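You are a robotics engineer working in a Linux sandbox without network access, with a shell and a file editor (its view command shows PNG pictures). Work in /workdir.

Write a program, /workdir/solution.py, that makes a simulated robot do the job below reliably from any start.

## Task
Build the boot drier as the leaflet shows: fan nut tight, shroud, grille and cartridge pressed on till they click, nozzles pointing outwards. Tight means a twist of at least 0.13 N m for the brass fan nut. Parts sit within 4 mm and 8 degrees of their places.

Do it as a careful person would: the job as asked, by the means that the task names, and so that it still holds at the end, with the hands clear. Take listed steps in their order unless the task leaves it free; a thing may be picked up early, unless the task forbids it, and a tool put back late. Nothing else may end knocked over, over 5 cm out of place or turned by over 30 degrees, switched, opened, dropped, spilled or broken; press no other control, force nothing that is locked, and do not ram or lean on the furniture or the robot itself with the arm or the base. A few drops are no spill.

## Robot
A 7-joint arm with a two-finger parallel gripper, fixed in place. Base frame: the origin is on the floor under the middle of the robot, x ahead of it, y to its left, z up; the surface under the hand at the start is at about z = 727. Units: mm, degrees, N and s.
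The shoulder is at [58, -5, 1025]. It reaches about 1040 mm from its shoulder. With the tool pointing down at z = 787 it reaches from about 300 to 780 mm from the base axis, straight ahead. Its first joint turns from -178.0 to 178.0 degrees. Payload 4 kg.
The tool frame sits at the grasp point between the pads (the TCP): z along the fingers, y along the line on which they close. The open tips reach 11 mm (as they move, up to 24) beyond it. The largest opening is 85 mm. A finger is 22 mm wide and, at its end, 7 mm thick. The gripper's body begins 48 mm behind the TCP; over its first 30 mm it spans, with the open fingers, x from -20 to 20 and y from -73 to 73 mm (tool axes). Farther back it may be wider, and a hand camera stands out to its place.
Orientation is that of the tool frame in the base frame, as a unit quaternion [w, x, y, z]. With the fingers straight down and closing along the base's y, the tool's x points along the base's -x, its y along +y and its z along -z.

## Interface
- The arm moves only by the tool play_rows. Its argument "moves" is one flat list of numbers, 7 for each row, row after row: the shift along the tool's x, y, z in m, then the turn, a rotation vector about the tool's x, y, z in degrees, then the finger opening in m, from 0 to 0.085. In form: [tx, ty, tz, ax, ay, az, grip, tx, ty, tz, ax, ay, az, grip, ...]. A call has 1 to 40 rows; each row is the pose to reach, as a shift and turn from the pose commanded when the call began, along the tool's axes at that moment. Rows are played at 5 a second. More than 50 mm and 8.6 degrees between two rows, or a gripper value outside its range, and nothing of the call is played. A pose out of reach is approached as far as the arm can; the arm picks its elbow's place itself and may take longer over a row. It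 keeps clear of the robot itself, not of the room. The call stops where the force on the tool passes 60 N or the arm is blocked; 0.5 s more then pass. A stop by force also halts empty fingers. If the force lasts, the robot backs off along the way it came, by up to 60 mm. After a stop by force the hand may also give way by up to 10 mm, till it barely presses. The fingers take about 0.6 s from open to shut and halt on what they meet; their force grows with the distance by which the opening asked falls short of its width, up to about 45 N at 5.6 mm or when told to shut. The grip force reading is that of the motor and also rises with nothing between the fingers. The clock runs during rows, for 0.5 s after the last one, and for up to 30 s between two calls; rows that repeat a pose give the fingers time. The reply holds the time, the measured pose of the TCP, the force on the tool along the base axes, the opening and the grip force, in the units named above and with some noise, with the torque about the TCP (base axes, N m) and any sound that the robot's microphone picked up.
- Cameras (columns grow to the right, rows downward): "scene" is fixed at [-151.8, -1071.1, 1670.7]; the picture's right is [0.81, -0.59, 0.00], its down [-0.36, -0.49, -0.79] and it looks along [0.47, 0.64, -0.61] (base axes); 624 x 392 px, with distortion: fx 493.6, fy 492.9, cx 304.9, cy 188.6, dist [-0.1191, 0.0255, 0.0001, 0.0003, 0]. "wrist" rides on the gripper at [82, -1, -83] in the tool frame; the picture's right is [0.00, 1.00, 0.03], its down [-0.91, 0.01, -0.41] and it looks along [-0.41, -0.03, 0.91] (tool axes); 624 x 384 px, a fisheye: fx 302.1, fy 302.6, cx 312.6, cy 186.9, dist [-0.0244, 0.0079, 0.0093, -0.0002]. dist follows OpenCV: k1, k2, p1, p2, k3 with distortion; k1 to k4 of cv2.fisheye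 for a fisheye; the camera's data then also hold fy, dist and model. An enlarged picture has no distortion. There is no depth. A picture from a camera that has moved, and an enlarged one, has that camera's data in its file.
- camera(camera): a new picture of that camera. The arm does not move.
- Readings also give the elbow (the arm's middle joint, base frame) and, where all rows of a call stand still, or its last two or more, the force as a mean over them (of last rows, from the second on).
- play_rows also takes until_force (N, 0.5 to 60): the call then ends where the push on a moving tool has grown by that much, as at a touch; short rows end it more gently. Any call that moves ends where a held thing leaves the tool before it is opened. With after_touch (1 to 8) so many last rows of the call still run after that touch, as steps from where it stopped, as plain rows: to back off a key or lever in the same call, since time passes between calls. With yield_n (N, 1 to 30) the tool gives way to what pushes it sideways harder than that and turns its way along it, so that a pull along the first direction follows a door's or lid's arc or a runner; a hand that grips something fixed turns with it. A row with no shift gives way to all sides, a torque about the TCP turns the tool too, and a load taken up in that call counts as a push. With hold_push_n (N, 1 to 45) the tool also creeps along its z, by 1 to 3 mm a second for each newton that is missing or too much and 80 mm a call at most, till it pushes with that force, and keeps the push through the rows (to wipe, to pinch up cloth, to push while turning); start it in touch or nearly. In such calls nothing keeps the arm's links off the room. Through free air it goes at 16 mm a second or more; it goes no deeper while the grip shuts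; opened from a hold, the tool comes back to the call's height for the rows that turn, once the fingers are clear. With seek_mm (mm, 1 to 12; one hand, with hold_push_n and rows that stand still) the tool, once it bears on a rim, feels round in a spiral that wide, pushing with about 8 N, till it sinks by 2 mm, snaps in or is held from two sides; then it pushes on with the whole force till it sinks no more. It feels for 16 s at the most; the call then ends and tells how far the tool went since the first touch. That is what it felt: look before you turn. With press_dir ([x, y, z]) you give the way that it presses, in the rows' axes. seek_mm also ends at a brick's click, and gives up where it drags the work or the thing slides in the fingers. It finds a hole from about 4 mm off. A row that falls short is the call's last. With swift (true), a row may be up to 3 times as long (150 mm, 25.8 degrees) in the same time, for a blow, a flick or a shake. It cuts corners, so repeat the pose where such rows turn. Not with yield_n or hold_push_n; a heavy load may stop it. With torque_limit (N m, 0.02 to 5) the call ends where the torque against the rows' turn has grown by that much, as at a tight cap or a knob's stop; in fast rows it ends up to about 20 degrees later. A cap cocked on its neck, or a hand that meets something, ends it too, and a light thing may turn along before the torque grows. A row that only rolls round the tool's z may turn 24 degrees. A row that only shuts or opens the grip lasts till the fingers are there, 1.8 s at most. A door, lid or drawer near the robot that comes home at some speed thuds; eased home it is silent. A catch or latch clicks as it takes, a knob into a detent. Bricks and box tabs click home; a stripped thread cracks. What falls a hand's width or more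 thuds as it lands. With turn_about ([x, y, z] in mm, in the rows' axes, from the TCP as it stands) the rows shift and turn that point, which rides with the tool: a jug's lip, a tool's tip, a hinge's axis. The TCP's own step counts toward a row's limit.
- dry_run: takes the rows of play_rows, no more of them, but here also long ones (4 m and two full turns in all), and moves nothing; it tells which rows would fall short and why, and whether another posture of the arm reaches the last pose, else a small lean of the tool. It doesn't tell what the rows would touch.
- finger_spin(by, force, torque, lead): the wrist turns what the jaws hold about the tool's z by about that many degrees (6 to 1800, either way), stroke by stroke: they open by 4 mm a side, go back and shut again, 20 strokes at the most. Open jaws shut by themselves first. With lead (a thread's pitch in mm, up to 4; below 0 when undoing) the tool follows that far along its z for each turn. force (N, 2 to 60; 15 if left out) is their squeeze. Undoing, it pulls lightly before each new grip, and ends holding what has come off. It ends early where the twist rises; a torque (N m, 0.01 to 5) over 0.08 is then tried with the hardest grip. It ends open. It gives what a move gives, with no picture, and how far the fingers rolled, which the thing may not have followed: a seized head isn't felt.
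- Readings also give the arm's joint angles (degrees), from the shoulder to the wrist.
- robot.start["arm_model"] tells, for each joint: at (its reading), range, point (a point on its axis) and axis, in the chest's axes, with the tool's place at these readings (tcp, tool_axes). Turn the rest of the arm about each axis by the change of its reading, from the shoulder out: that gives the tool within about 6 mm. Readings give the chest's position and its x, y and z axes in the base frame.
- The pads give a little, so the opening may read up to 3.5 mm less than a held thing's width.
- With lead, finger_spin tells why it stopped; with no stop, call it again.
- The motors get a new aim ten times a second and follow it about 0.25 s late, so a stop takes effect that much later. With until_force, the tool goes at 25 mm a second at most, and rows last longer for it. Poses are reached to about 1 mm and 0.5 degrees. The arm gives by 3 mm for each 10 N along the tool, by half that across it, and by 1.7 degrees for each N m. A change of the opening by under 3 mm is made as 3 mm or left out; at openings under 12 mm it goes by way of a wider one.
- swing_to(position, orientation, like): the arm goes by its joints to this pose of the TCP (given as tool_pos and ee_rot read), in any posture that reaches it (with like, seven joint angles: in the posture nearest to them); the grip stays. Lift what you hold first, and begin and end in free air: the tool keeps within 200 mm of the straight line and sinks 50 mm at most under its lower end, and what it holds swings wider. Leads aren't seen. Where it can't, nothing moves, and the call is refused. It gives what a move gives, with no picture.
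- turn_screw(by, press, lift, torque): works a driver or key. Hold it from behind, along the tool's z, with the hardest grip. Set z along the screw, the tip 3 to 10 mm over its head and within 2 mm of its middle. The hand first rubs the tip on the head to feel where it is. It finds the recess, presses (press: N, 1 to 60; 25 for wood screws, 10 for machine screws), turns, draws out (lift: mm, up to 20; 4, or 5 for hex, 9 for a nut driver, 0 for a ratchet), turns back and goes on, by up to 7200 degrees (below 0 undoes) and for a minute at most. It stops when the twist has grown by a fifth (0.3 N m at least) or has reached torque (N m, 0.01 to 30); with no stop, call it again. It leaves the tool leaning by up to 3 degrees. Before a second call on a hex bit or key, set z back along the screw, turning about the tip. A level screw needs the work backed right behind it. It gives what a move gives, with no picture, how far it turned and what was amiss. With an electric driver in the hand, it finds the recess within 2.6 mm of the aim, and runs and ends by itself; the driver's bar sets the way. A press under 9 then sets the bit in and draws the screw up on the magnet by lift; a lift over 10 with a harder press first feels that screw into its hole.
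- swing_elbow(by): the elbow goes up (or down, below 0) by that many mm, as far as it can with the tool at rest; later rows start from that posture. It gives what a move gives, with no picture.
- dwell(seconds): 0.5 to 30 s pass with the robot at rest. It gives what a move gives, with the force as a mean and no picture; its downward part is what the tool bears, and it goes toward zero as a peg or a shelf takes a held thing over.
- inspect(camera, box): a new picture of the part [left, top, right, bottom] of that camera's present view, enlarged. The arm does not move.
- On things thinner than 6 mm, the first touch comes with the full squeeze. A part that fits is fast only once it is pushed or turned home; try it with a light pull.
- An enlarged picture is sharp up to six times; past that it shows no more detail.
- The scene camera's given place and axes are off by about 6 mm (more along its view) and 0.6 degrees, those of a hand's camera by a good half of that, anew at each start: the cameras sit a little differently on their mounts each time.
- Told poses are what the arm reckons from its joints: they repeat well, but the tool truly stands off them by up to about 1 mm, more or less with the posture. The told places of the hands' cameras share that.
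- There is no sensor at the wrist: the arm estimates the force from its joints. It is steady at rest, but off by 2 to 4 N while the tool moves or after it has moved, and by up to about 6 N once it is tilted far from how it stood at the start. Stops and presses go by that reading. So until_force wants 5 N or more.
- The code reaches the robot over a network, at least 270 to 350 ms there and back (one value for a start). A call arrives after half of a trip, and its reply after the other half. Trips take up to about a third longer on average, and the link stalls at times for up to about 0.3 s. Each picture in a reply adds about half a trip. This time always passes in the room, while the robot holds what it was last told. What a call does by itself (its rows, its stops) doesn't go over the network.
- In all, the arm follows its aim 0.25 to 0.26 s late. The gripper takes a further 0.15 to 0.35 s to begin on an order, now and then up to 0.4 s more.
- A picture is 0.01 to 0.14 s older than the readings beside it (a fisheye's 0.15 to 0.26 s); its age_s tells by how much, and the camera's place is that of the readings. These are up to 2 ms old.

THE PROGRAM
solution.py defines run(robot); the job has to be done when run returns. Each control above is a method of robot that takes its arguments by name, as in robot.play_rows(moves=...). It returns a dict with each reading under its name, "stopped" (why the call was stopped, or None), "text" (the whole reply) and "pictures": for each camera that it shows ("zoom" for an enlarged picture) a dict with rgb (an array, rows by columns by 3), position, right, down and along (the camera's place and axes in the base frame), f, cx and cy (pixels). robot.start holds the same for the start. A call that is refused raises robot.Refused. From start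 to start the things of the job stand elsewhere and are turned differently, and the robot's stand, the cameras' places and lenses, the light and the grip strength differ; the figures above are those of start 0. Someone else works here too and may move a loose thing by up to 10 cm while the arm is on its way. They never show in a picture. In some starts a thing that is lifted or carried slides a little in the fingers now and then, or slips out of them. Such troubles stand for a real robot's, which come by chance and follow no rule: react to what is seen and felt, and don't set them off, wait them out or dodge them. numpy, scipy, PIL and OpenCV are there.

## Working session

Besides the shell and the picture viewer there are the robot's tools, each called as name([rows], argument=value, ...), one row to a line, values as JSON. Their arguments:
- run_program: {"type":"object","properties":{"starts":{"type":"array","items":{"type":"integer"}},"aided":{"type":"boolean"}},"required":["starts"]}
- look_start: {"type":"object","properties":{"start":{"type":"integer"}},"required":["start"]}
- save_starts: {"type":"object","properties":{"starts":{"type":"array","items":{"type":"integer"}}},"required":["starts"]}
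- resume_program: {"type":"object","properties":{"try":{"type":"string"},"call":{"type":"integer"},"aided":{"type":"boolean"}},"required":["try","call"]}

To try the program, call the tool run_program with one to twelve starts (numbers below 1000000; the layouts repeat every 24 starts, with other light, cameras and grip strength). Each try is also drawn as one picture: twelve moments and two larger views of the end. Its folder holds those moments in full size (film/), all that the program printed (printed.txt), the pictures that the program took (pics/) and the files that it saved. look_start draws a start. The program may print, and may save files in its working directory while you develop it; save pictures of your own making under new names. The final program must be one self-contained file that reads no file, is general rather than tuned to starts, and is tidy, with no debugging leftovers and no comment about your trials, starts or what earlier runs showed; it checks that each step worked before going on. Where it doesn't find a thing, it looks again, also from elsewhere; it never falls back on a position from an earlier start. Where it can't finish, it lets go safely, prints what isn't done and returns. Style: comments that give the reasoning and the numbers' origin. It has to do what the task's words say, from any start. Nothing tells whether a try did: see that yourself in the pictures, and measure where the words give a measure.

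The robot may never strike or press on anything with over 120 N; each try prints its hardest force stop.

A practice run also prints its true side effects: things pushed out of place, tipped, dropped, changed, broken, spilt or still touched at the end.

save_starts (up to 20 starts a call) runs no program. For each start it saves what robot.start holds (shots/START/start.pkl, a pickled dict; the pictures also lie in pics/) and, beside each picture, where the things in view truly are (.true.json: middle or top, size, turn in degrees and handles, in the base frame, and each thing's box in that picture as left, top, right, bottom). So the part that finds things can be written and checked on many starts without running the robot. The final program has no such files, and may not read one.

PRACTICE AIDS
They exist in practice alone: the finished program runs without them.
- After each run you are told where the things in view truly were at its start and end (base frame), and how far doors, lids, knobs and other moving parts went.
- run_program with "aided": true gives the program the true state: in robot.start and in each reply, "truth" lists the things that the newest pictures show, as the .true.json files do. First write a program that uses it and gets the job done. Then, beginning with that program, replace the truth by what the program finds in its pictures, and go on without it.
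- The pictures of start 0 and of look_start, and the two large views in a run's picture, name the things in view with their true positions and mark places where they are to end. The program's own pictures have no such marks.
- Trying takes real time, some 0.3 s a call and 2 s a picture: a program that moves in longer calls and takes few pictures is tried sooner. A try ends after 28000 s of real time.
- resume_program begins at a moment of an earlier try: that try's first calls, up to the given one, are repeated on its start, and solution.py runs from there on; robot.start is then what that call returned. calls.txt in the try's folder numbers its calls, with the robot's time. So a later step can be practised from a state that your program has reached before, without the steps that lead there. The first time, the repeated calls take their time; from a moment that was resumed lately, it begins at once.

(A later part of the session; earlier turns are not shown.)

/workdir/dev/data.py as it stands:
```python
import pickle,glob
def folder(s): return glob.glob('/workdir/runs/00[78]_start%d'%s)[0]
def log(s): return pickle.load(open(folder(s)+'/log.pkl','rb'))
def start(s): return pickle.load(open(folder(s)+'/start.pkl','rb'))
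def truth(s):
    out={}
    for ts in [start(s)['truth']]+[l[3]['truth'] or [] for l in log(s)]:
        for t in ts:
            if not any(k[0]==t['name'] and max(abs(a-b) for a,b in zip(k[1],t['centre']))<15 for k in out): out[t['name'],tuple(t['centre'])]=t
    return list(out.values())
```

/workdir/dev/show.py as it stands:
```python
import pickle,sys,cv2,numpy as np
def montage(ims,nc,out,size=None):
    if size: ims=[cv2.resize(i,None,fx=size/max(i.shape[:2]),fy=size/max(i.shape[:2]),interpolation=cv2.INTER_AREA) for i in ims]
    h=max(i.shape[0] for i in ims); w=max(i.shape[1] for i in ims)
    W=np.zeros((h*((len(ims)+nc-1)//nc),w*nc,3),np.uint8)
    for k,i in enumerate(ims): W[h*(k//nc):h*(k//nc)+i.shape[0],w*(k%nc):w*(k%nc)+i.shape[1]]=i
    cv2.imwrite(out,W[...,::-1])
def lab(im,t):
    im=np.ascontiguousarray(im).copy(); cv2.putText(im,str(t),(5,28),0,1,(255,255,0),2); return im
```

```bash
cd /workdir && cat src/f_planning.py src/b_parts.py
```

```text
# ---------------------------------------------------------------------------
# Planning: where the hand has room, how it can hold a part, and its way there.
# A cost of 1 is a slight drawback, such as a hand that leans by 60 degrees.
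# ---------------------------------------------------------------------------

HOVER = 55.0  # the hand goes straight over this last stretch; that is more than any part is sunk or overlapped
AMPLE = 25.0  # room beyond this is all the same
STROKE = 90  # a turn of the nut that keeps the camera off the leaflet and the last joint off its ends
EASY, HOPELESS = 4.0, 16.0  # costs of a move
FOREARM_SHAPE = Shape([cylinder(100, -50, FOREARM + 50)], 15)

# Where the pads can hold a part: a frame midway between them whose y is the way they close, the width there,
# how far the tips may go past that point (most first; less lets the hand lean more), and a cost.
Grip = collections.namedtuple('Grip', 'frame width depths cost')


def grips(frame, width, depths, cost=0.0):
    """A grip, and the same with the hand the other way round."""
    return [Grip(frame @ turn(z=yaw), width, depths, cost) for yaw in (0, 180)]


def by_ends(kind):
    return grips(shift(z=kind.height / 2) @ turn(x=90), kind.height, (6, 0), 1.5)


GRIPS = {
    ROTOR: [Grip(shift(z=21), 18, (5, 2), 0), Grip(shift(z=9), 48, (5, 2, -1), 0.3)],
    NUT: [Grip(shift(z=6.5), 21.5, (4, 1, -2), 0), *by_ends(NUT)],
    SHROUD: [Grip(shift(z=54), 58, (12, 6), 0), Grip(shift(z=34), 58, (8, 3), 1), *grips(shift(0, 27.7, 60), 3, (6,), 3),
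             *by_ends(SHROUD)],
    FILTER: [Grip(shift(z=17), 14, (4, 1, -2), 0), Grip(shift(z=5), 50.7, (3, 0), 1)],
    CARTRIDGE: [Grip(shift(z=24), 26, (10, 7, 4, 2), 0), *by_ends(CARTRIDGE)],
    GRILLE: [Grip(shift(z=13), 58, (5, 2, -1, -3), 0)],
    DISH: [*(Grip(shift(x, 0, 9), 58, (5.5, 3, 0, -3), abs(x) / 40) for x in (0, -24, 24)),
           *grips(shift(40.5, 0, 11) @ turn(z=90), 3, (5, 2), 1.5)],
    LONG: [Grip(shift(z=100), 32, (12, 8, 4), 0), Grip(shift(z=70), 32, (8, 4), 1), Grip(shift(z=34), 32, (8, 4), 2)],
    SHORT: [Grip(shift(z=56), 32, (12, 8, 4), 0), Grip(shift(z=34), 32, (8, 4), 1), *by_ends(SHORT)],
    # With the camera over the snout, the snout hides the hole that the nozzle is to go in.
    NOZZLE: [*(Grip(place @ turn(z=yaw), 34, (14, 9, 4), cost + yaw / 120)
               for place, cost in ((shift(3, 0, 54.5), 0), (shift(28, 0, 72), 0.7)) for yaw in (0, 180)),
             *(grip for y in (-6, 6) for z in (27, 31, 34) for grip in grips(shift(0, y, z) @ turn(z=90), 32, (6, 2, -1), 0.5)),
             *(grip for z in (30, 48) for grip in grips(SNOUT @ shift(z=z) @ turn(z=90), 25, (9, 5), 2))],
}

# The hand at a grip: the part's pose, the tool's, the joints, the opening with which it comes or leaves
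# empty, the pose from or to which it does so, and the pose over it with the part lifted.
Stance = collections.namedtuple('Stance', 'cost part tool joints opening aside above')
Plan = collections.namedtuple('Plan', 'cost part grip pick seat place')


@functools.lru_cache(None)
def holds(kind):
    """Each grip at each depth and lean at which the hand is clear of the part: its cost and the tool's pose on the part."""
    found = []
    for grip, lean in itertools.product(GRIPS[kind], np.arange(-180, 180, 7.5)):
        for depth in grip.depths:
            hold = grip.frame @ turn(y=180 + lean) @ shift(z=depth - finger_reach(grip.width))
            skin = apply(inverse(hold), kind.shape.skin)
            # Some of the part's widest stretch must lie well within each pad.
            pads = (np.abs(skin[:, 0]) < 10) & (np.abs(skin[:, 2] - finger_reach(grip.width) + 20) < 18.5)
            if (all(np.any(pads & (np.abs(side * skin[:, 1] - grip.width / 2) < 0.7)) for side in (1, -1)) or grip.width < 6) \
                    and hand(round(grip.width + 5)).shape.distance(skin).min() > 1.5:
                found.append((grip.cost + (grip.depths[0] - depth) / 8, grip, hold))
    return found


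def alike(kind, where):
    """The poses that the kind's symmetry makes the same. Those of a round part include the ones with y level."""
    if kind.folds == ROUND and abs(where[2, 2]) < 0.995:
        where = where @ turn(z=np.degrees(np.arctan2(where[2, 1], where[2, 0])))
    return [where @ turn(z=angle) for angle in np.arange(0, 360, 360 / (kind.folds or 24))]


def lean_of(tool):
    return angle_between(tool[..., :3, 2], -UP)


class Seat:
    """A place for a part: its poses on a thing, or on the part in another seat, and how deep it goes in or on."""

    def __init__(self, kind, under, offsets, depth=0.0):
        self.kind, self.under, self.depth, self.part = kind, under, depth, None
        self.offsets = np.reshape([same for offset in offsets for same in alike(kind, offset)], (-1, 4, 4))

    @property
    def support(self):
        return self.under.part if isinstance(self.under, Seat) else self.under

    @property
    def goals(self):
        return self.support.pose @ self.offsets

    @property
    def upward(self):
        return self.support.pose[:3, 2]

    def nearest(self, where):
        return min(self.goals, key=lambda goal: sum(gap(goal, where)))

    def fill(self, part):
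        """Notes that a part is built in. Of its like poses it gets the first goal's, from which the seats on it count."""
        self.part, part.built_in = part, True
        part.pose = min(alike(self.kind, part.pose), key=lambda where: gap(where, self.goals[0])[1])

    def holds(self, where):
        """Whether a part is in this seat, with a margin to the task's 4 mm and 8 degrees. One that clicks may stand proud yet."""
        goal = self.nearest(where)
        x, y, z = (inverse(goal) @ where)[:3, 3]
        proud = self.depth - 1.5 if self.kind in CLICKING else 3.5
        return np.hypot(x, y) < 3.5 and -10 < z < proud and difference(self.kind, goal, where)[1] < 7


def leaflet(base):
    """The seats in the leaflet's order. Within a step the far sockets come first, so that nothing is reached over."""
    sockets = sorted(SOCKETS, key=lambda socket: -length((base.pose @ socket)[:2, 3]))
    longs = [Seat(LONG, base, [socket @ shift(z=SOCKET_TOP - SPIGOT)], SPIGOT) for socket in sockets]
    shorts = [Seat(SHORT, seat, [shift(z=LONG.height - SPIGOT)], SPIGOT) for seat in longs if seat.offsets[0, 0, 3] < 0]
    nozzles = []
    for seat in longs:
        top = next((short for short in shorts if short.under is seat), seat)
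        nozzles.append(Seat(NOZZLE, top, [shift(z=top.kind.height - SPIGOT) @ turn(z=0 if top is seat else 180)], SPIGOT))
    return [Seat(ROTOR, base, [SHAFT @ shift(z=59)], 37),
            Seat(NUT, base, [SHAFT @ shift(z=85 + THREAD)], 11 - THREAD),
            Seat(SHROUD, base, [SHAFT @ shift(z=DECK)], 7),
            Seat(FILTER, base, [SHAFT @ shift(z=DECK + LEDGE)], SHROUD.height - LEDGE),
            Seat(CARTRIDGE, base, [WELL @ shift(z=54)], 10),
            Seat(GRILLE, base, [SHAFT @ shift(z=DECK + SHROUD.height - 6)], 6),
            *(Seat(DISH, base, [socket @ shift(z=DECK)], SOCKET_TOP - DECK) for socket in sockets),
            *longs, *shorts, *nozzles]


def in_the_way(scene, kind, where, but=None):
    """The loose parts that a part would meet as it is lowered to a pose."""
    into = [inverse(shift(z=height) @ where) for height in (0, HOVER / 2, HOVER)]
    return [part for part in scene.parts if part is not but and not part.built_in
            and length(part.middle - where[:3, 3]) < 2 * kind.shape.radius + part.kind.shape.radius + HOVER
            and min(kind.shape.distance(apply(T, part.skin)).min() for T in into) < 3]


class Obstacles:
    """All that the arm has to keep clear of, but for some things."""

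    def __init__(self, scene, *but):
        points = np.vstack([thing.skin for thing in scene.things(*but)])
        self.scene, self.points, self.stances = scene, points[scene.height(points) > 1], {}

    def room(self, shape, where):
        """The least distance of a shape from the table, the mat and the known things."""
        p = apply(inverse(where), self.points)
        p = p[np.all((p > shape.bounds[0] - AMPLE) & (p < shape.bounds[1] + AMPLE), 1)]
        return min(shape.distance(p).min(initial=AMPLE), self.scene.height(apply(where, shape.corners)).min())

    def intrusion(self, shape, where):
        """A cost for coming near strangers. Their map errs on the safe side, so this forbids nothing."""
        return (max(AMPLE - self.scene.from_strangers(apply(where, shape.skin)).min(), 0) / 15) ** 2

    def crowding(self, shape, where, least):
        room = self.room(shape, where)
        return np.inf if room < least else 3 * ramp(room, least + 12, least) ** 2 + self.intrusion(shape, where)

    def forearm_crowding(self, joints):
        tool, elbow = forward(joints)
        wrist = apply(tool, -HAND_LENGTH * UP)
        return self.crowding(FOREARM_SHAPE, shift(*elbow) @ turn(*aligning(UP, wrist - elbow)), 10)

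    def stance(self, kind, where, hold, width, upward):
        """How the hand can stand at a hold on a part that comes or leaves along `upward`, or None."""
        def room_if_open(shape, T):
            return min(self.room(shape, T), shape.distance(apply(inverse(T) @ where, kind.shape.skin)).min())

        tool, shut = where @ hold, hand(round(width))
        if self.room(shut.tips, tool) < 1.5:
            return None
        # The fingers open only so far that they have as much room outside as inside.
        play = max(itertools.takewhile(lambda play: room_if_open(hand(min(round(width + 3.5 * play), 96)).tips, tool) > 1,
                                       (2, 3, 5, 8, 11)), default=0)
        if not play:
            return None
        opening, above, best = min(round(width + 2 * play), 85), shift(*upward * HOVER) @ tool, None
        cost = 3 / play + self.crowding(hand(opening).bulk, tool, 4)
        if cost == np.inf or any(self.room(shut.shape, blend(tool, above, share)) < 1.5 for share in (0.3, 0.6, 1)):
            return None
        # Better not to lift what lies under something else, nor to do again what has failed.
        cost += 3 * (self.room(kind.shape, shift(*upward * 0.8 * HOVER) @ where) < -1)
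        cost += 2 * sum(np.all(np.less(gap(tool, failure), (12, 20))) for failure in self.scene.failures)
        for way in (-tool[:3, 2], unit(upward - tool[:3, 1] * (upward @ tool[:3, 1]))):
            aside = shift(*way * HOVER) @ tool
            if best or any(room_if_open(hand(opening).shape, blend(tool, aside, share)) < 1.5 for share in (0.15, 0.3, 0.6, 1)):
                continue
            ends = postures(aside), postures(above)
            for joints in sorted(postures(tool), key=awkwardness) if all(map(len, ends)) else ():
                steps = np.array([joints, *(rows[np.argmin(length(rows - joints))] for rows in ends)])
                total = cost + awkwardness(steps).max()
                if np.abs(steps - joints).max() < 2 * BENT and (not best or total < best.cost):
                    total += self.forearm_crowding(joints)
                    if total < (best.cost if best else np.inf):
                        best = Stance(total, where, tool, joints, opening, aside, above)
        return best

    @staticmethod
    def choices(poses, hold):
        """The poses of a part that suit a hold, each with the least that it can cost, the cheapest first."""
        tools = np.asarray(poses) @ hold
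        costs = [awkwardness(postures(tool)).min(initial=np.inf) if lean < 82 else np.inf
                 for tool, lean in zip(tools, lean_of(tools))]
        return sorted(zip(costs + Obstacles.slant(tools), poses), key=lambda choice: choice[0])

    @staticmethod
    def slant(tools):
        """A cost for a hand that leans, for one finger being lower than the other, and for a camera too low to see much."""
        return (lean_of(tools) / 60) ** 2 + 4 * tools[..., 2, 1] ** 2 + 3 * ramp(tools[..., 2, 0], -0.4, -0.9) ** 2

    def best_stance(self, kind, poses, hold, width, upward, bound=HOPELESS):
        """The cheapest stance at one of these poses of a part, if it costs less than the bound."""
        best = None
        for least, where in self.choices(poses, hold):
            if least + 0.3 >= bound:
                break
            key = where.tobytes(), hold.tobytes()
            if key not in self.stances:
                stance = self.stance(kind, where, hold, width, upward)
                self.stances[key] = stance and stance._replace(cost=stance.cost + self.slant(stance.tool))
            if self.stances[key] and self.stances[key].cost < bound:
                best = self.stances[key]
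                bound = best.cost
        return best

    def plan(self, part, seat, bound=HOPELESS):
        """The best way to bring a part to a seat with one grip, if it costs less than the bound."""
        ends, tries, best = (np.array(alike(part.kind, part.pose)), seat.goals), [], None
        for cost, grip, hold in holds(part.kind):
            slants = [np.where(lean_of(poses @ hold) < 82, self.slant(poses @ hold), np.inf).min(initial=np.inf) for poses in ends]
            tries.append((cost + sum(slants), cost, slants[1], grip, hold))
        for least, cost, slant, grip, hold in sorted(tries, key=lambda t: t[0]):
            if least + 0.6 >= bound:
                break
            pick = self.best_stance(part.kind, ends[0], hold, grip.width, UP, bound - cost - slant - 0.3)
            place = pick and self.best_stance(part.kind, ends[1], hold, grip.width, seat.upward, bound - cost - pick.cost)
            if place:
                best = Plan(cost + pick.cost + place.cost, part, grip, pick, seat, place)
                bound = best.cost - 0.2
        return best

    def detour(self, part, rest, seat, bound=HOPELESS):
        """The first half of the best way to a seat with a new grip at a rest, with the cost of both halves."""
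        best, rest = None, copy.copy(rest)
        for _ in range(12):
            first = self.plan(part, rest, bound - 0.6)
            if not first:
                break
            second = self.plan(Thing(part.kind, first.place.part), seat, bound - first.cost)
            if second:
                best = first._replace(cost=first.cost + second.cost)
                bound = best.cost - 2
            rest.offsets = rest.offsets[[sum(difference(part.kind, goal, first.place.part)) > 1 for goal in rest.goals]]
        return best

    def stroke(self, seat, width):
        """The stance from which the hand has most room for a clockwise stroke on the nut, or None."""
        arcs = []
        for lean in (0, 10, -10, 20, -20, 30, -30):
            # The tips stay 3.5 mm over the rotor's hub, and the nut comes down between the pads.
            hold = shift(z=3.5 - THREAD) @ turn(y=180 + lean) @ shift(z=-finger_reach(width))
            ring = [self.best_stance(NUT, [goal], hold, width, seat.upward) for goal in seat.goals[::-1]]
            arcs += [(ring * 2)[i:i + len(ring) * STROKE // 360 + 1] for i in range(len(ring))]
        arcs = [arc for arc in arcs if all(arc) and np.abs(np.diff([stance.joints for stance in arc], axis=0)).max() < 2 * BENT]
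        return min(arcs, key=lambda arc: max(stance.cost for stance in arc))[0] if arcs else None

    def rests(self, part):
        """Two seats where a part can be set down meanwhile: one upright, one on its side."""
        scene, kind = self.scene, part.kind
        grid = np.array(list(itertools.product(range(-390, 391, 30), range(-120, 121, 30), [0])))
        points = apply(scene.mat.pose, grid)[:, :2]
        room = spatial.cKDTree(self.points[:, :2]).query(points)[0]
        # The arm has most choice at about 560 mm from its foot.
        merit = np.minimum(room, 110) - np.abs(length(points) - 560) / 6 - length(points - part.middle[:2]) / 20
        spots = []
        for i in np.argsort(-merit):
            if room[i] > kind.shape.radius + 8 and len(spots) < 3 and all(length(grid[i] - spot) > 80 for spot in spots):
                spots.append(grid[i])
        seats = []
        for faces in ([np.eye(4)], [turn(x=90), turn(x=-90)] if kind is NOZZLE else [turn(y=90)]):
            offsets = [shift(*spot) @ turn(z=yaw) @ face @ shift(*-kind.shape.middle)
                       for spot in spots for face in faces for yaw in range(0, 360, 30 if kind.folds or seats else 360)]
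            offsets = [shift(z=-apply(offset, kind.shape.corners)[:, 2].min()) @ offset for offset in offsets]
            seats.append(Seat(kind, scene.mat, offsets))
        if kind in PEGS:  # these stand firmly only in a rack
            holes = [hole @ turn(z=yaw) for hole in RACK_HOLES for yaw in range(0, 360 // kind.folds, 90)]
            seats[0] = Seat(kind, scene.mat, [h for h in holes if not in_the_way(scene, kind, scene.mat.pose @ h, part)], 18)
        return seats

    def leg_cost(self, start, end, shapes):
        """A cost for swinging from one posture to another with these (shape, pose in the tool frame) pairs."""
        path = joint_path(start, end, 1.5)
        cost = 0.5 + np.sum(length(np.diff([forward(joints)[0][:3, 3] for joints in path], axis=0))) / 1000 + len(path) / 200
        # A part may have been moved since it was seen, so the way should lead over the tallest, too;
        # but what is carried should not have far to fall.
        lofty = LONG.height + 10 if len(shapes) == 1 else SHROUD.height
        for joints in path:
            tool = forward(joints)[0]
            for shape, offset in shapes:
                room = self.room(shape, tool @ offset)
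                low = ramp(apply(tool @ offset, shape.corners)[:, 2].min() - self.scene.level, lofty, lofty - 60)
                cost += 1000 * (room < 1) + 3 * ramp(room, AMPLE, 0) ** 3 + 0.2 * low + self.intrusion(shape, tool @ offset) / 3
            cost += min(self.forearm_crowding(joints), 1000)
        return cost

    def route(self, start, goal, shapes, refused):
        """Stops of (pose, joints) on a clear way from one such stop to another, or None. Refused legs are left out."""
        def aloft(tool, joints):
            for rise, inward in ((60, 0), (120, 0), (120, 60), (200, 40), (200, 130), (280, 90), (280, 220), (60, 120)):
                stop = shift(*rise * UP - inward * unit(tool[:3, 3] * (1, 1, 0))) @ tool
                near = nearest_posture(stop, joints)
                if near is not None and near[1] > -10:
                    stops.append((stop, near))
                    yield (len(stops) - 1,)

        def guess(way):
            return sum(costs.get(leg, 0.5 + gap(stops[leg[0]][0], stops[leg[1]][0])[0] / 1000) for leg in way)

        stops = [start, goal]
        ways = [list(itertools.pairwise((0, *out, *back, 1)))
                for out, back in itertools.product([(), *aloft(*start)], [(), *aloft(*goal)])]
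        costs = {(0, i): np.inf for i, (_, joints) in enumerate(stops) if any(np.allclose(joints, r, atol=3) for r in refused)}
        while guess(way := min(ways, key=guess)) < 1000:
            unknown = [leg for leg in way if leg not in costs]
            if not unknown:
                return [stops[end] for _, end in way]
            costs[unknown[0]] = self.leg_cost(*(stops[i][1] for i in unknown[0]), shapes)
        return None


def cheapest(scene, parts, planner, bound=HOPELESS):
    """The best of the plans that planner(obstacles, part, bound) makes for some parts."""
    best = None
    for part in parts:
        best = planner(Obstacles(scene, part), part, best.cost if best else bound) or best
    return best


def clear_away(scene, parts):
    """A move that takes one of these parts to an open place."""
    def planner(obstacles, part, bound):
        upright, sideways = obstacles.rests(part)
        return obstacles.plan(part, upright, bound) or obstacles.plan(part, sideways, bound)

    return cheapest(scene, parts, planner)


def next_move(scene, seat):
    """The move that does most towards filling a seat, or None."""
    # What has fallen on the base goes first, whatever it is.
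    strays = [part for part in scene.parts if not part.built_in and scene.on_base(part)]
    plan = clear_away(scene, [part for part in strays if part.kind is not seat.kind])
    if plan:
        return plan
    parts = [part for part in strays if part.kind is seat.kind] or scene.loose(seat.kind)
    plan = cheapest(scene, parts, lambda obstacles, part, bound: obstacles.plan(part, seat, bound))
    if plan and plan.cost < EASY:
        return plan
    plan = cheapest(scene, parts, lambda obstacles, part, bound: obstacles.detour(part, obstacles.rests(part)[0], seat, bound),
                    plan.cost if plan else HOPELESS) or plan
    # Failing that, a part is upside down or hemmed in: it is moved to the open, or else a neighbour is.
    neighbours = [other for other in scene.parts if not other.built_in and other not in parts
                  and any(other.distance(part.skin).min() < 30 for part in parts)]
    return plan or clear_away(scene, parts) or clear_away(scene, neighbours)


# ---------------------------------------------------------------------------
# The kit and the hand. All sizes were measured in enlarged pictures. A part's
# frame has its origin in the middle of its foot, with z up as it is built in.
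# ---------------------------------------------------------------------------

ROUND = 0  # a symmetry: any turn about z


class Kind:
    """A sort of thing. `marks` are the sharp edges by which it is measured, `folds` its symmetry."""

    def __init__(self, name, solids, colour, folds, count=1, marks=None, step=3.0):
        self.name, self.colour, self.folds, self.count = name, colour, folds, count
        self.shape = Shape(solids, step)
        self.marks = Shape(marks, step) if marks else self.shape
        self.height = self.shape.bounds[1][2]


class Thing:
    def __init__(self, kind, where, score=0.0):
        self.kind, self.pose, self.score = kind, where, score
        self.clicked = self.built_in = False

    @property
    def middle(self):
        return apply(self.pose, self.kind.shape.middle)

    @property
    def skin(self):
        return apply(self.pose, self.kind.shape.skin)

    def distance(self, points):
        return self.kind.shape.distance(apply(inverse(self.pose), points))


SOCKETS = [shift(x, y) for x in (-104, 104) for y in (-45, 45)]
SHAFT, WELL = shift(0, 28), shift(0, -52)
DECK, SOCKET_TOP, SPIGOT = 53.0, 74.0, 20.0
LEDGE = 50.7  # inside the shroud, for the filter
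THREAD = 6.5  # the nut runs this far down the shaft, at 1 mm a turn (M6)


def base_solids(rims):
    return [Solid((310, 170), 0, DECK, 16, rims=rims),
            *(Solid(38, DECK, SOCKET_TOP, 4, 26.2, 1, 'TtB', place) for place in SOCKETS),
            cylinder(66, DECK, 60, 60.2, rims='Tt', frame=SHAFT),
            cylinder(30, DECK, 64, 21.4, rims='Tt', frame=WELL),
            cylinder(47, DECK, DECK + 0.3, rims=rims[:1], frame=SHAFT),
            cylinder(18, DECK, 59, rims='T', frame=SHAFT),
            cylinder(8, 59, 85, rims='S', frame=SHAFT),
            cylinder(6, 85, 96, rims='TS', frame=SHAFT)]


def duct_solids(height, rims='TBSt'):
    return [Solid(25.4, 0, SPIGOT, 2, 19.8, 0.5, 'BSb'), Solid(32, SPIGOT, height, 3, 26.2, 1, rims)]


SNOUT = shift(z=52.4) @ turn(y=55)
BASE = Kind('base', base_solids('TBS'), 'blue', 1, marks=base_solids(''))
ROTOR = Kind('fan rotor', [cylinder(48, 0, 14, rims='TBS'), cylinder(18, 14, 26, 8.6, rims='TSt')], 'dark', ROUND, step=2)
NUT = Kind('fan nut', [cylinder(21.2, 0.4, 12, 7.6, rims='BSb'), cylinder(20.3, 12, 12.5, 7.6, rims='Tt')], 'yellow', ROUND,
           step=1.2)
SHROUD = Kind('shroud', [cylinder(58, 0, 68.5, 52.9), cylinder(53, LEDGE - 3, LEDGE, 43.8, rims='t')], 'green', ROUND)
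FILTER = Kind('filter', [cylinder(50.7, 0, 9), cylinder(14, 9, 23)], 'light', ROUND, step=2)
CARTRIDGE = Kind('cartridge', [cylinder(17, 0, 2, rims='B'), cylinder(19.4, 1.2, 10, rims='BS'), cylinder(26, 10, 32),
                               cylinder(22, 32, 34, rims='T')], 'purple', ROUND, step=1.5)
GRILLE = Kind('grille', [cylinder(51, 0, 6, rims='BS'), cylinder(58, 6, 20), cylinder(52, 20, 23, 44, rims='Tt'),
                         cylinder(12, 20, 23, rims='T')], 'grey', ROUND)
DISH = Kind('drip dish', [Solid((84, 58), 0, 16, 6, (78, 52), 3, 'TBSt'), Solid((78, 52), 0, 3, 3, 39.4, 1, 'b'),
                          Solid(44.6, 3, 10, 3, 39.4, 1, 'Tt')], 'grey', 2, 4)
LONG = Kind('long duct', duct_solids(116), 'grey', 4, 4)
SHORT = Kind('short duct', duct_solids(72), 'yellow', 4, 2)
NOZZLE = Kind('nozzle', duct_solids(50, 'TBS') + [Solid((25, 34), -15.3, 68.7, 9, frame=SNOUT, soft=True)], 'orange', 1, 4,
              step=2)
PEGS = (LONG, SHORT, NOZZLE)  # these have the square spigot
CLICKING = {SHROUD: 48, CARTRIDGE: 0, GRILLE: 41}  # with the opening at which both finger tips stand on the part's top
# In the order of search: once the boldly coloured parts are known, their edges mislead no more.
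PARTS = (SHROUD, SHORT, NOZZLE, CARTRIDGE, NUT, GRILLE, DISH, LONG, FILTER, ROTOR)


# The mat carries three wooden racks. Its frame lies in its top face, 12 mm over the table.
MAT_SIZE, MAT_HEIGHT = (884, 349), 12.0
DUCT_RACK, NOZZLE_RACK = shift(-312.5, 90), shift(247.5, 12.5)
DUCT_HOLES = [DUCT_RACK @ shift(x, y) for x in (-70, 0, 70) for y in (-35, 35)]
NOZZLE_HOLES = [NOZZLE_RACK @ shift(y=y) for y in (-112.5, -37.5, 37.5, 112.5)]
RACK_HOLES = DUCT_HOLES + NOZZLE_HOLES


def rack_solids(size, height, place, holes):
    return [Solid(size, 0, height, 3, rims='TB', frame=place),
            *(Solid(26.2, height - 0.1, height, 1, rims='T', frame=hole) for hole in holes)]


RACK = Kind('duct rack', rack_solids((186.6, 116.6), 14, DUCT_RACK, DUCT_HOLES), 'wood', 2)
RACKS = [*RACK.shape.solids, *rack_solids((46.6, 271.6), 18, NOZZLE_RACK, NOZZLE_HOLES),
         Solid(41, 0, 10, 3, 20.4, 10.2, 'TBt', shift(387.5, -25))]
MAT = Kind('mat', [Solid(MAT_SIZE, -MAT_HEIGHT, 0, 11, rims='T'), *RACKS], None, 1, step=4,
           marks=[Solid(MAT_SIZE, -MAT_HEIGHT, 0, 11, rims=''), *RACKS])


def finger_reach(opening):
    """How far the tips lie beyond the TCP: they swing on 57 mm links, from 11 mm (open) to 24 mm."""
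    return min(np.sqrt(57.15 ** 2 - (opening / 2 - 4.9) ** 2) - 32, 24.5)


class Hand(Kind):
    """The gripper at an opening, with its cameras and the last link of the arm, in the tool frame."""

    BODY = [Solid((44, 56), -85, -48, 8), Solid((76, 86), -110, -72, 30), cylinder(80, -190, -105),
            cylinder(94, -350, -190), Solid((28, 34), -121, -82, frame=shift(-42)),
            Solid((44, 44), -116, -80, 5, frame=shift(85)), Solid((50, 24), -128, -100, frame=shift(52)),
            Solid((50, 90), -168, -136, 8, frame=shift(54))]

    def __init__(self, opening):
        y, tip, tips, links = opening / 2, finger_reach(opening), [], []
        for side in (np.eye(4), turn(z=180)):
            tips += [Solid((22, 7), tip - 38, tip, frame=side @ shift(y=y + 3.5)),
                     Solid((20, 8), tip - 48, tip - 6, frame=side @ shift(y=y + 9))]
            links += [self.link(side, (y + 7, tip - 44), (13, -79), 38),
                      self.link(side, (y + 20, tip - 50), (57 + opening / 12, -65 - 0.3 * opening), 28)]
        super().__init__('hand', self.BODY + tips + links, 'grey', 1, marks=tips + links, step=8)
        self.tips, self.bulk = Shape(tips), Shape(self.BODY + links, 8)

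    @staticmethod
    def link(side, a, b, width):
        way = np.subtract(b, a)
        frame = shift(0, *np.add(a, b) / 2) @ turn(x=np.degrees(np.arctan2(way[1], way[0]))) @ turn(y=90)
        return Solid((13, np.linalg.norm(way) + 13), -width / 2, width / 2, 6.5, frame=side @ frame)


hand = functools.lru_cache(None)(Hand)
```

```bash
cd /workdir && cat dev/lib.py dev/tail.py dev/t5.py dev/ov.py; ls runs/021_start105 runs/021_start97 | head -80; tail -5 runs/021_start105/out.txt; cat runs/021_start105/printed.txt | tail; tail -3 runs/021_start105/calls.txt | cut -c1-200
```

```text
import sys,glob,time,pickle
sys.path.insert(0,'/workdir/dev')
for _f in sorted(glob.glob('/workdir/src/*.py')): exec(compile(open(_f).read(),_f,'exec'))
from show import montage,lab
import data
np.set_printoptions(precision=2,suppress=True,linewidth=170)
def draw(v,things,k=2,occl=True):
    im=cv2.resize(v.rgb,None,fx=k,fy=k,interpolation=cv2.INTER_CUBIC)
    for t in things:
        p,_=v.contour(t.kind.shape,t.pose,[o for o in things if o is not t] if occl else ())
        for u in v.project(p): cv2.circle(im,tuple(np.round((u*k+(k-1)/2)*8).astype(int).tolist()),7,(255,0,0) if t.kind.colour!='orange' else (0,0,255),-1,cv2.LINE_AA,3)
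    return im
def old_views(s):
    L=data.log(s); vs=[View(l[3],np.eye(4),np.ones(3),Thing(hand(85),l[1])) for l in L]
    px=np.vstack([v.image[::8,::8].reshape(-1,3) for v in vs[:5]]); px=px[(px.max(1)<240)&(px.min(1)>25)]
    w=np.median(px/px.mean(1,keepdims=True),0)
    for v in vs: v.white=w
    return vs
NAMES={'base':'boot drier base','drip dish':'grey drip dish','long duct':'long white duct','short duct':'short yellow duct','nozzle':'orange nozzle','fan rotor':'black fan rotor'}
def desc(kind,T): return '%s yaw %.1f tilt %.1f'%(apply(T,kind.shape.middle).round(1),np.degrees(np.arctan2(T[1,0],T[0,0])),angle_between(T[:3,2],UP))
def new_views(s):
    d='/workdir/runs/011_start%d/'%s; L=pickle.load(open(d+'log.pkl','rb')); vs={}
    for l in L: vs.setdefault(l[0],[]).append(View(l[2],np.eye(4),np.ones(3),Thing(hand(85),l[1])))
    px=np.vstack([v.image[::8,::8].reshape(-1,3) for v in vs['first']]); px=px[(px.max(1)<240)&(px.min(1)>25)]
    w=np.median(px/px.mean(1,keepdims=True),0); B,M=pickle.load(open(d+'first.pkl','rb')); A=sum(vs.values(),[])
    for v in A: v.white=w
    b=Thing(BASE,B); err,sc=calibrate(b,vs['cal'],np.eye(4))
    for v in A: v.frame=v.told@err
    M,ms=fit(MAT,M,vs['survey'],[b],(15,10,6,3,2),doubt(10,(.05,.05,10)))
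    return vs,Scene(Thing(MAT,M),b),pickle.load(open(d+'truth.pkl','rb')),(err,sc,ms)
KINDS={k.name:k for k in (MAT,BASE,ROTOR,NUT,SHROUD,FILTER,CARTRIDGE,GRILLE,DISH,LONG,SHORT,NOZZLE)}
def crops(vs,p,things,r=60,n=3,size=300):
    vs=sorted(vs,key=lambda v:length(v.project(p)-v.size/2))[:n]; out=[]
    for v in vs:
        h=r*v.f/length(p-v.eye); k=max(1,round(size/2/h)); im=draw(v,things,k); c=v.project(p)*k
        out.append(cv2.resize(cv2.getRectSubPix(im,(int(2*h*k),)*2,tuple(c.tolist())),(size,size),interpolation=cv2.INTER_AREA))
    return out+[np.zeros((size,size,3),np.uint8)]*(n-len(out))
def load_scene(f):
    L,S=pickle.load(open(f,'rb')); T=[Thing(KINDS[n],p,.7) for n,p in L]; sc=Scene(*T[:2]); sc.parts=T[2:]; sc.strangers=S; return sc
def topdown(sc,vs,k=2.5):
    X,Y=np.meshgrid(np.arange(1250,0,-k),np.arange(900,-900,-k),indexing='ij'); P=np.stack([X,Y,0*X+sc.level],-1); im=np.zeros(X.shape+(3,),np.uint8); best=np.full(X.shape,312.)
    for v in vs:
        at=v.project(P); d=np.abs(at-312).max(-1); m=d<best; im[m]=sample(v.rgb,at)[m]; best[m]=d[m]
    for z,c in ((0,(255,0,0)),(4,(255,255,0)),(8,(0,255,255))):
        F=ndimage.map_coordinates(sc.strangers[...,z],[X/15,(Y+900)/15],order=1,mode='nearest')<0
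        im[F&~ndimage.binary_erosion(F,iterations=1)]=c
    return im
class run_views:
    def __init__(s,d): s.Z=pickle.load(open(glob.glob('/workdir/runs/*%s'%d)[-1]+'/views.pkl','rb')); s.c={}
    def __len__(s): return len(s.Z)
    def __getitem__(s,i):
        if isinstance(i,slice): return [s[k] for k in range(len(s))[i]]
        if i not in s.c:
            z=s.Z[i]; T=z['told']; v=View(dict(rgb=cv2.imdecode(z['jpg'],1),position=T[:3,3],right=T[:3,0],down=T[:3,1],along=T[:3,2],f=z['f'],cx=z['centre'][0]+.5,cy=z['centre'][1]+.5),np.eye(4),z['white'],Thing(hand(round(z['opening'])),z['tool']))
            v.frame=z['frame']; v.things=[Thing(KINDS[n],p,c) for n,p,c,b in z['things']]; v.z=z
            for t,x in zip(v.things,z['things']): t.built_in=x[3]
            if len(s.c)>40: s.c.pop(next(iter(s.c)))
            s.c[i]=v
        return s.c[i]
def load_state(f):
    z=pickle.load(open(f,'rb')); T=[Thing(KINDS[n],p,s) for n,p,s,b in z['things']]
    for t,x in zip(T,z['things']): t.built_in=x[3]
    sc=Scene(*T[:2]); sc.parts=T[2:]; sc.strangers=z['strangers'].astype(float); return sc


# ======== development hooks (not in the final program) ========
import sys, pickle, time, contextlib, traceback
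np.set_printoptions(precision=2, suppress=True, linewidth=200)
_S = dict(n=0, calls=0, t0=time.time(), clock=0, views=[], fitter=None)
def _draw(v, things):
    im = v.rgb.copy()
    for t in things:
        p, _ = v.contour(t.kind.shape, t.pose, [o for o in things if o is not t])
        for u in v.project(p): cv2.circle(im, tuple(np.round(u * 8).astype(int).tolist()), 7, (255, 0, 0) if t.kind.colour != 'orange' else (0, 0, 255), -1, cv2.LINE_AA, 3)
    return im
def DBG(tag, view, things, *a):
    if view is not None:
        _S['n'] += 1; tag = '%03d_%s' % (_S['n'], tag); cv2.imwrite('d%s.jpg' % tag, _draw(view, things)[..., ::-1]); tag += ' v%d' % (len(_S['views']) - 1)
    if tag in ('plan', 'noplan', 'pull'):
        sc = _S['fitter'].scene; a0 = _S['fitter'].arm
        pickle.dump(dict(things=[(t.kind.name, t.pose, t.score, t.built_in) for t in sc.things()], strangers=sc.strangers.astype(np.float16), err=a0.mount_error, white=a0.white, lens=a0.lens, mount=a0.mount), open('state%d.pkl' % _S['calls'], 'wb'))
    print('#%d %.0fs/%.0f' % (_S['calls'], _S['clock'], time.time() - _S['t0']), tag, *[round(float(x), 2) if isinstance(x, (float, np.floating)) else x for x in a], flush=True)
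class _Spy:
    def __init__(s, r): s.r = r; s.start = r.start; s.Refused = r.Refused; s.f = open('moves.txt', 'w')
    def __getattr__(s, name):
        def call(**k):
            try: r = getattr(s.r, name)(**k)
            except s.Refused as e: print('REFUSED', name, e, np.round(k.get('like', 0)), _S['fitter'].arm.joints, flush=True); raise
            _S['calls'] += 1; _S['clock'] = r.get('clock', _S['clock']); m = k.pop('moves', None)
            if name not in ('inspect', 'camera'):
                std = ('clock', 'tool_pos', 'ee_rot', 'wrist_force', 'ft_torque', 'opening', 'finger_force', 'joint angles', 'elbow', 'chest position', 'chest axes', 'text', 'pictures', 'truth', 'mean force')
                print(_S['calls'], _S['clock'], name, k if name != 'swing_to' else '', '%d %s' % (len(m) // 7, np.array(m[-7:]) * [1e3, 1e3, 1e3, 1, 1, 1, 1e3]) if m else '', '->', r['tool_pos'], 'F', r['wrist_force'], 'T', r['ft_torque'], r['opening'], 'q', np.round(r['joint angles']), {a: str(b).replace('the force on the tool changed by as much as was asked; the commanded pose now lies on the row\'s line, as far along as the tool got', 'FORCE') for a, b in r.items() if a not in std and b and not a.startswith(('joints allow', 'stopped in'))}, file=s.f, flush=True)
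            return r
        return call
_p0 = Arm.picture
def _p1(self, *a):
    v = _p0(self, *a); f = _S['fitter']
    _S['views'].append(dict(jpg=cv2.imencode('.png', v.rgb)[1], told=v.told, frame=v.frame, f=v.f, centre=v.centre, white=v.white, tool=self.pose, opening=self.opening, call=_S['calls'],
                            things=[(t.kind.name, t.pose, t.score, t.built_in) for t in f.scene.things()] if f.scene else [], load=f.load and (f.scene.things().index(f.load), f.in_hand)))
    return v
Arm.picture = _p1
_i0 = Scout.__init__
def _i1(self, robot): _i0(self, robot); _S['fitter'] = self
Scout.__init__ = _i1
_u0 = Scene.update
def _u1(self, views, *a):
    _u0(self, views, *a); DBG('update', None, None, len(views), 'base %.2f mat %.2f' % (self.base.score, self.mat.score), ' '.join('%s %.2f' % (p.kind.name.replace('fan ', '')[:3], p.score) for p in self.parts if not p.built_in and p.score < .65), 'MISSING', [k.name for k in PARTS if self.missing(k)])
Scene.update = _u1
_n0 = next_move
def next_move(scene, seat):
    plan = _n0(scene, seat)
    if not plan: DBG('noplan', None, None, seat.kind.name)
    return plan
_run = run
def run(robot):
    with contextlib.redirect_stdout(open('out.txt', 'w')):
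        try: _run(_Spy(robot))
        except Exception: print('CRASH', traceback.format_exc())
        finally: DBG('end', None, None); pickle.dump(_S['views'], open('views.pkl', 'wb'))
from lib import *
def play(sc,out,seats=None):
    t=time.time()
    for seat in seats or leaflet(sc.base):
        out+=' %s:'%seat.kind.name.replace('fan ','')[:3]; p=None
        if seat.kind is SHROUD:
            s0=[s for s in leaflet(sc.base) if s.kind is NUT][0]; st=Obstacles(sc,*[p for p in sc.parts if p.kind is NUT]).stroke(s0,21.5); out=out[:-5]+' stroke:%s'%(st and '%.1f/%.0f'%(st.cost,lean_of(st.tool)))+out[-5:]
        for n in range(5):
            if not sc.loose(seat.kind): out+='?'; break
            t1=time.time(); b=next_move(sc,seat)
            if not b: out+='NONE'; break
            if b.cost>2 or b.seat is not seat: out+='%s%.1f/%.0f/%.0f%s%s'%('' if b.part.kind is seat.kind else '('+b.part.kind.name+')',b.cost,lean_of(b.pick.tool),lean_of(b.place.tool),'[%.0fs]'%(time.time()-t1) if time.time()-t1>20 else '','' if b.seat is seat else '>')
            b.part.pose=b.place.part
            if b.seat is seat: p=b.part; break
        else: out+='LOOP'
        p=p or (sc.loose(seat.kind) or [None])[0]
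        if p is None: p=Thing(seat.kind,None); sc.parts.append(p)
        p.pose=seat.goals[0]; p.built_in=True; seat.part=p
        if out.endswith(':'): out=out[:-5]
    return out+' %.0fs'%(time.time()-t)
def one(s):
    sc=load_scene('scene%d.pkl'%s)
    if s>100: sc.strangers[:]=100
    for p in sc.loose(NUT): p.pose=shift(*p.middle)@shift(z=-6.25)
    return play(sc,'%d'%s)
if __name__=='__main__':
    from multiprocessing import Pool
    print({k.name:len(holds(k)) for k in GRIPS})
    for r in Pool(2).imap(one,list(map(int,sys.argv[1:]))): print(r,flush=True)
import cv2,numpy as np,glob,sys
d=glob.glob('/workdir/runs/*'+sys.argv[1])[-1]; n=list(map(int,sys.argv[2:])); S=460 if len(n)>2 else 624
ims=[cv2.resize(cv2.imread(glob.glob(d+'/d%03d*'%i)[0]),(S,S),interpolation=cv2.INTER_AREA) for i in n]
c=min(3,len(ims)); ims+=[0*ims[0]]*(-len(ims)%c)
cv2.imwrite('/workdir/m.png',np.vstack([np.hstack(ims[i:i+c]) for i in range(0,len(ims),c)]))
runs/021_start105:
calls.txt
film
film.png
moves.txt
out.txt
pics
printed.txt
solution.py

runs/021_start97:
calls.txt
d001_pick.jpg
d002_pick.jpg
d003_seat.jpg
d004_seat.jpg
d005_done.jpg
d006_pick.jpg
d007_seat.jpg
d008_seat.jpg
d009_done.jpg
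d010_pick.jpg
d011_pick.jpg
d012_seat.jpg
d013_seat.jpg
d014_done.jpg
d015_pick.jpg
d016_seat.jpg
d017_seat.jpg
d018_done.jpg
d019_pick.jpg
d020_seat.jpg
d021_seat.jpg
d022_done.jpg
film
film.png
moves.txt
out.txt
pics
printed.txt
solution.py
state113.pkl
state140.pkl
state279.pkl
state306.pkl
state334.pkl
state361.pkl
state375.pkl
state387.pkl
state399.pkl
state411.pkl
state423.pkl
state435.pkl
state447.pkl
state459.pkl
state471.pkl
state483.pkl
state89.pkl
views.pkl
#76 139s/204 update 15 base 0.82 mat 0.70 car 0.44 nut 0.54 rot 0.60 MISSING []
74 137.9 s swing_to
75 139.2 s dwell
76 139.5 s inspect
```

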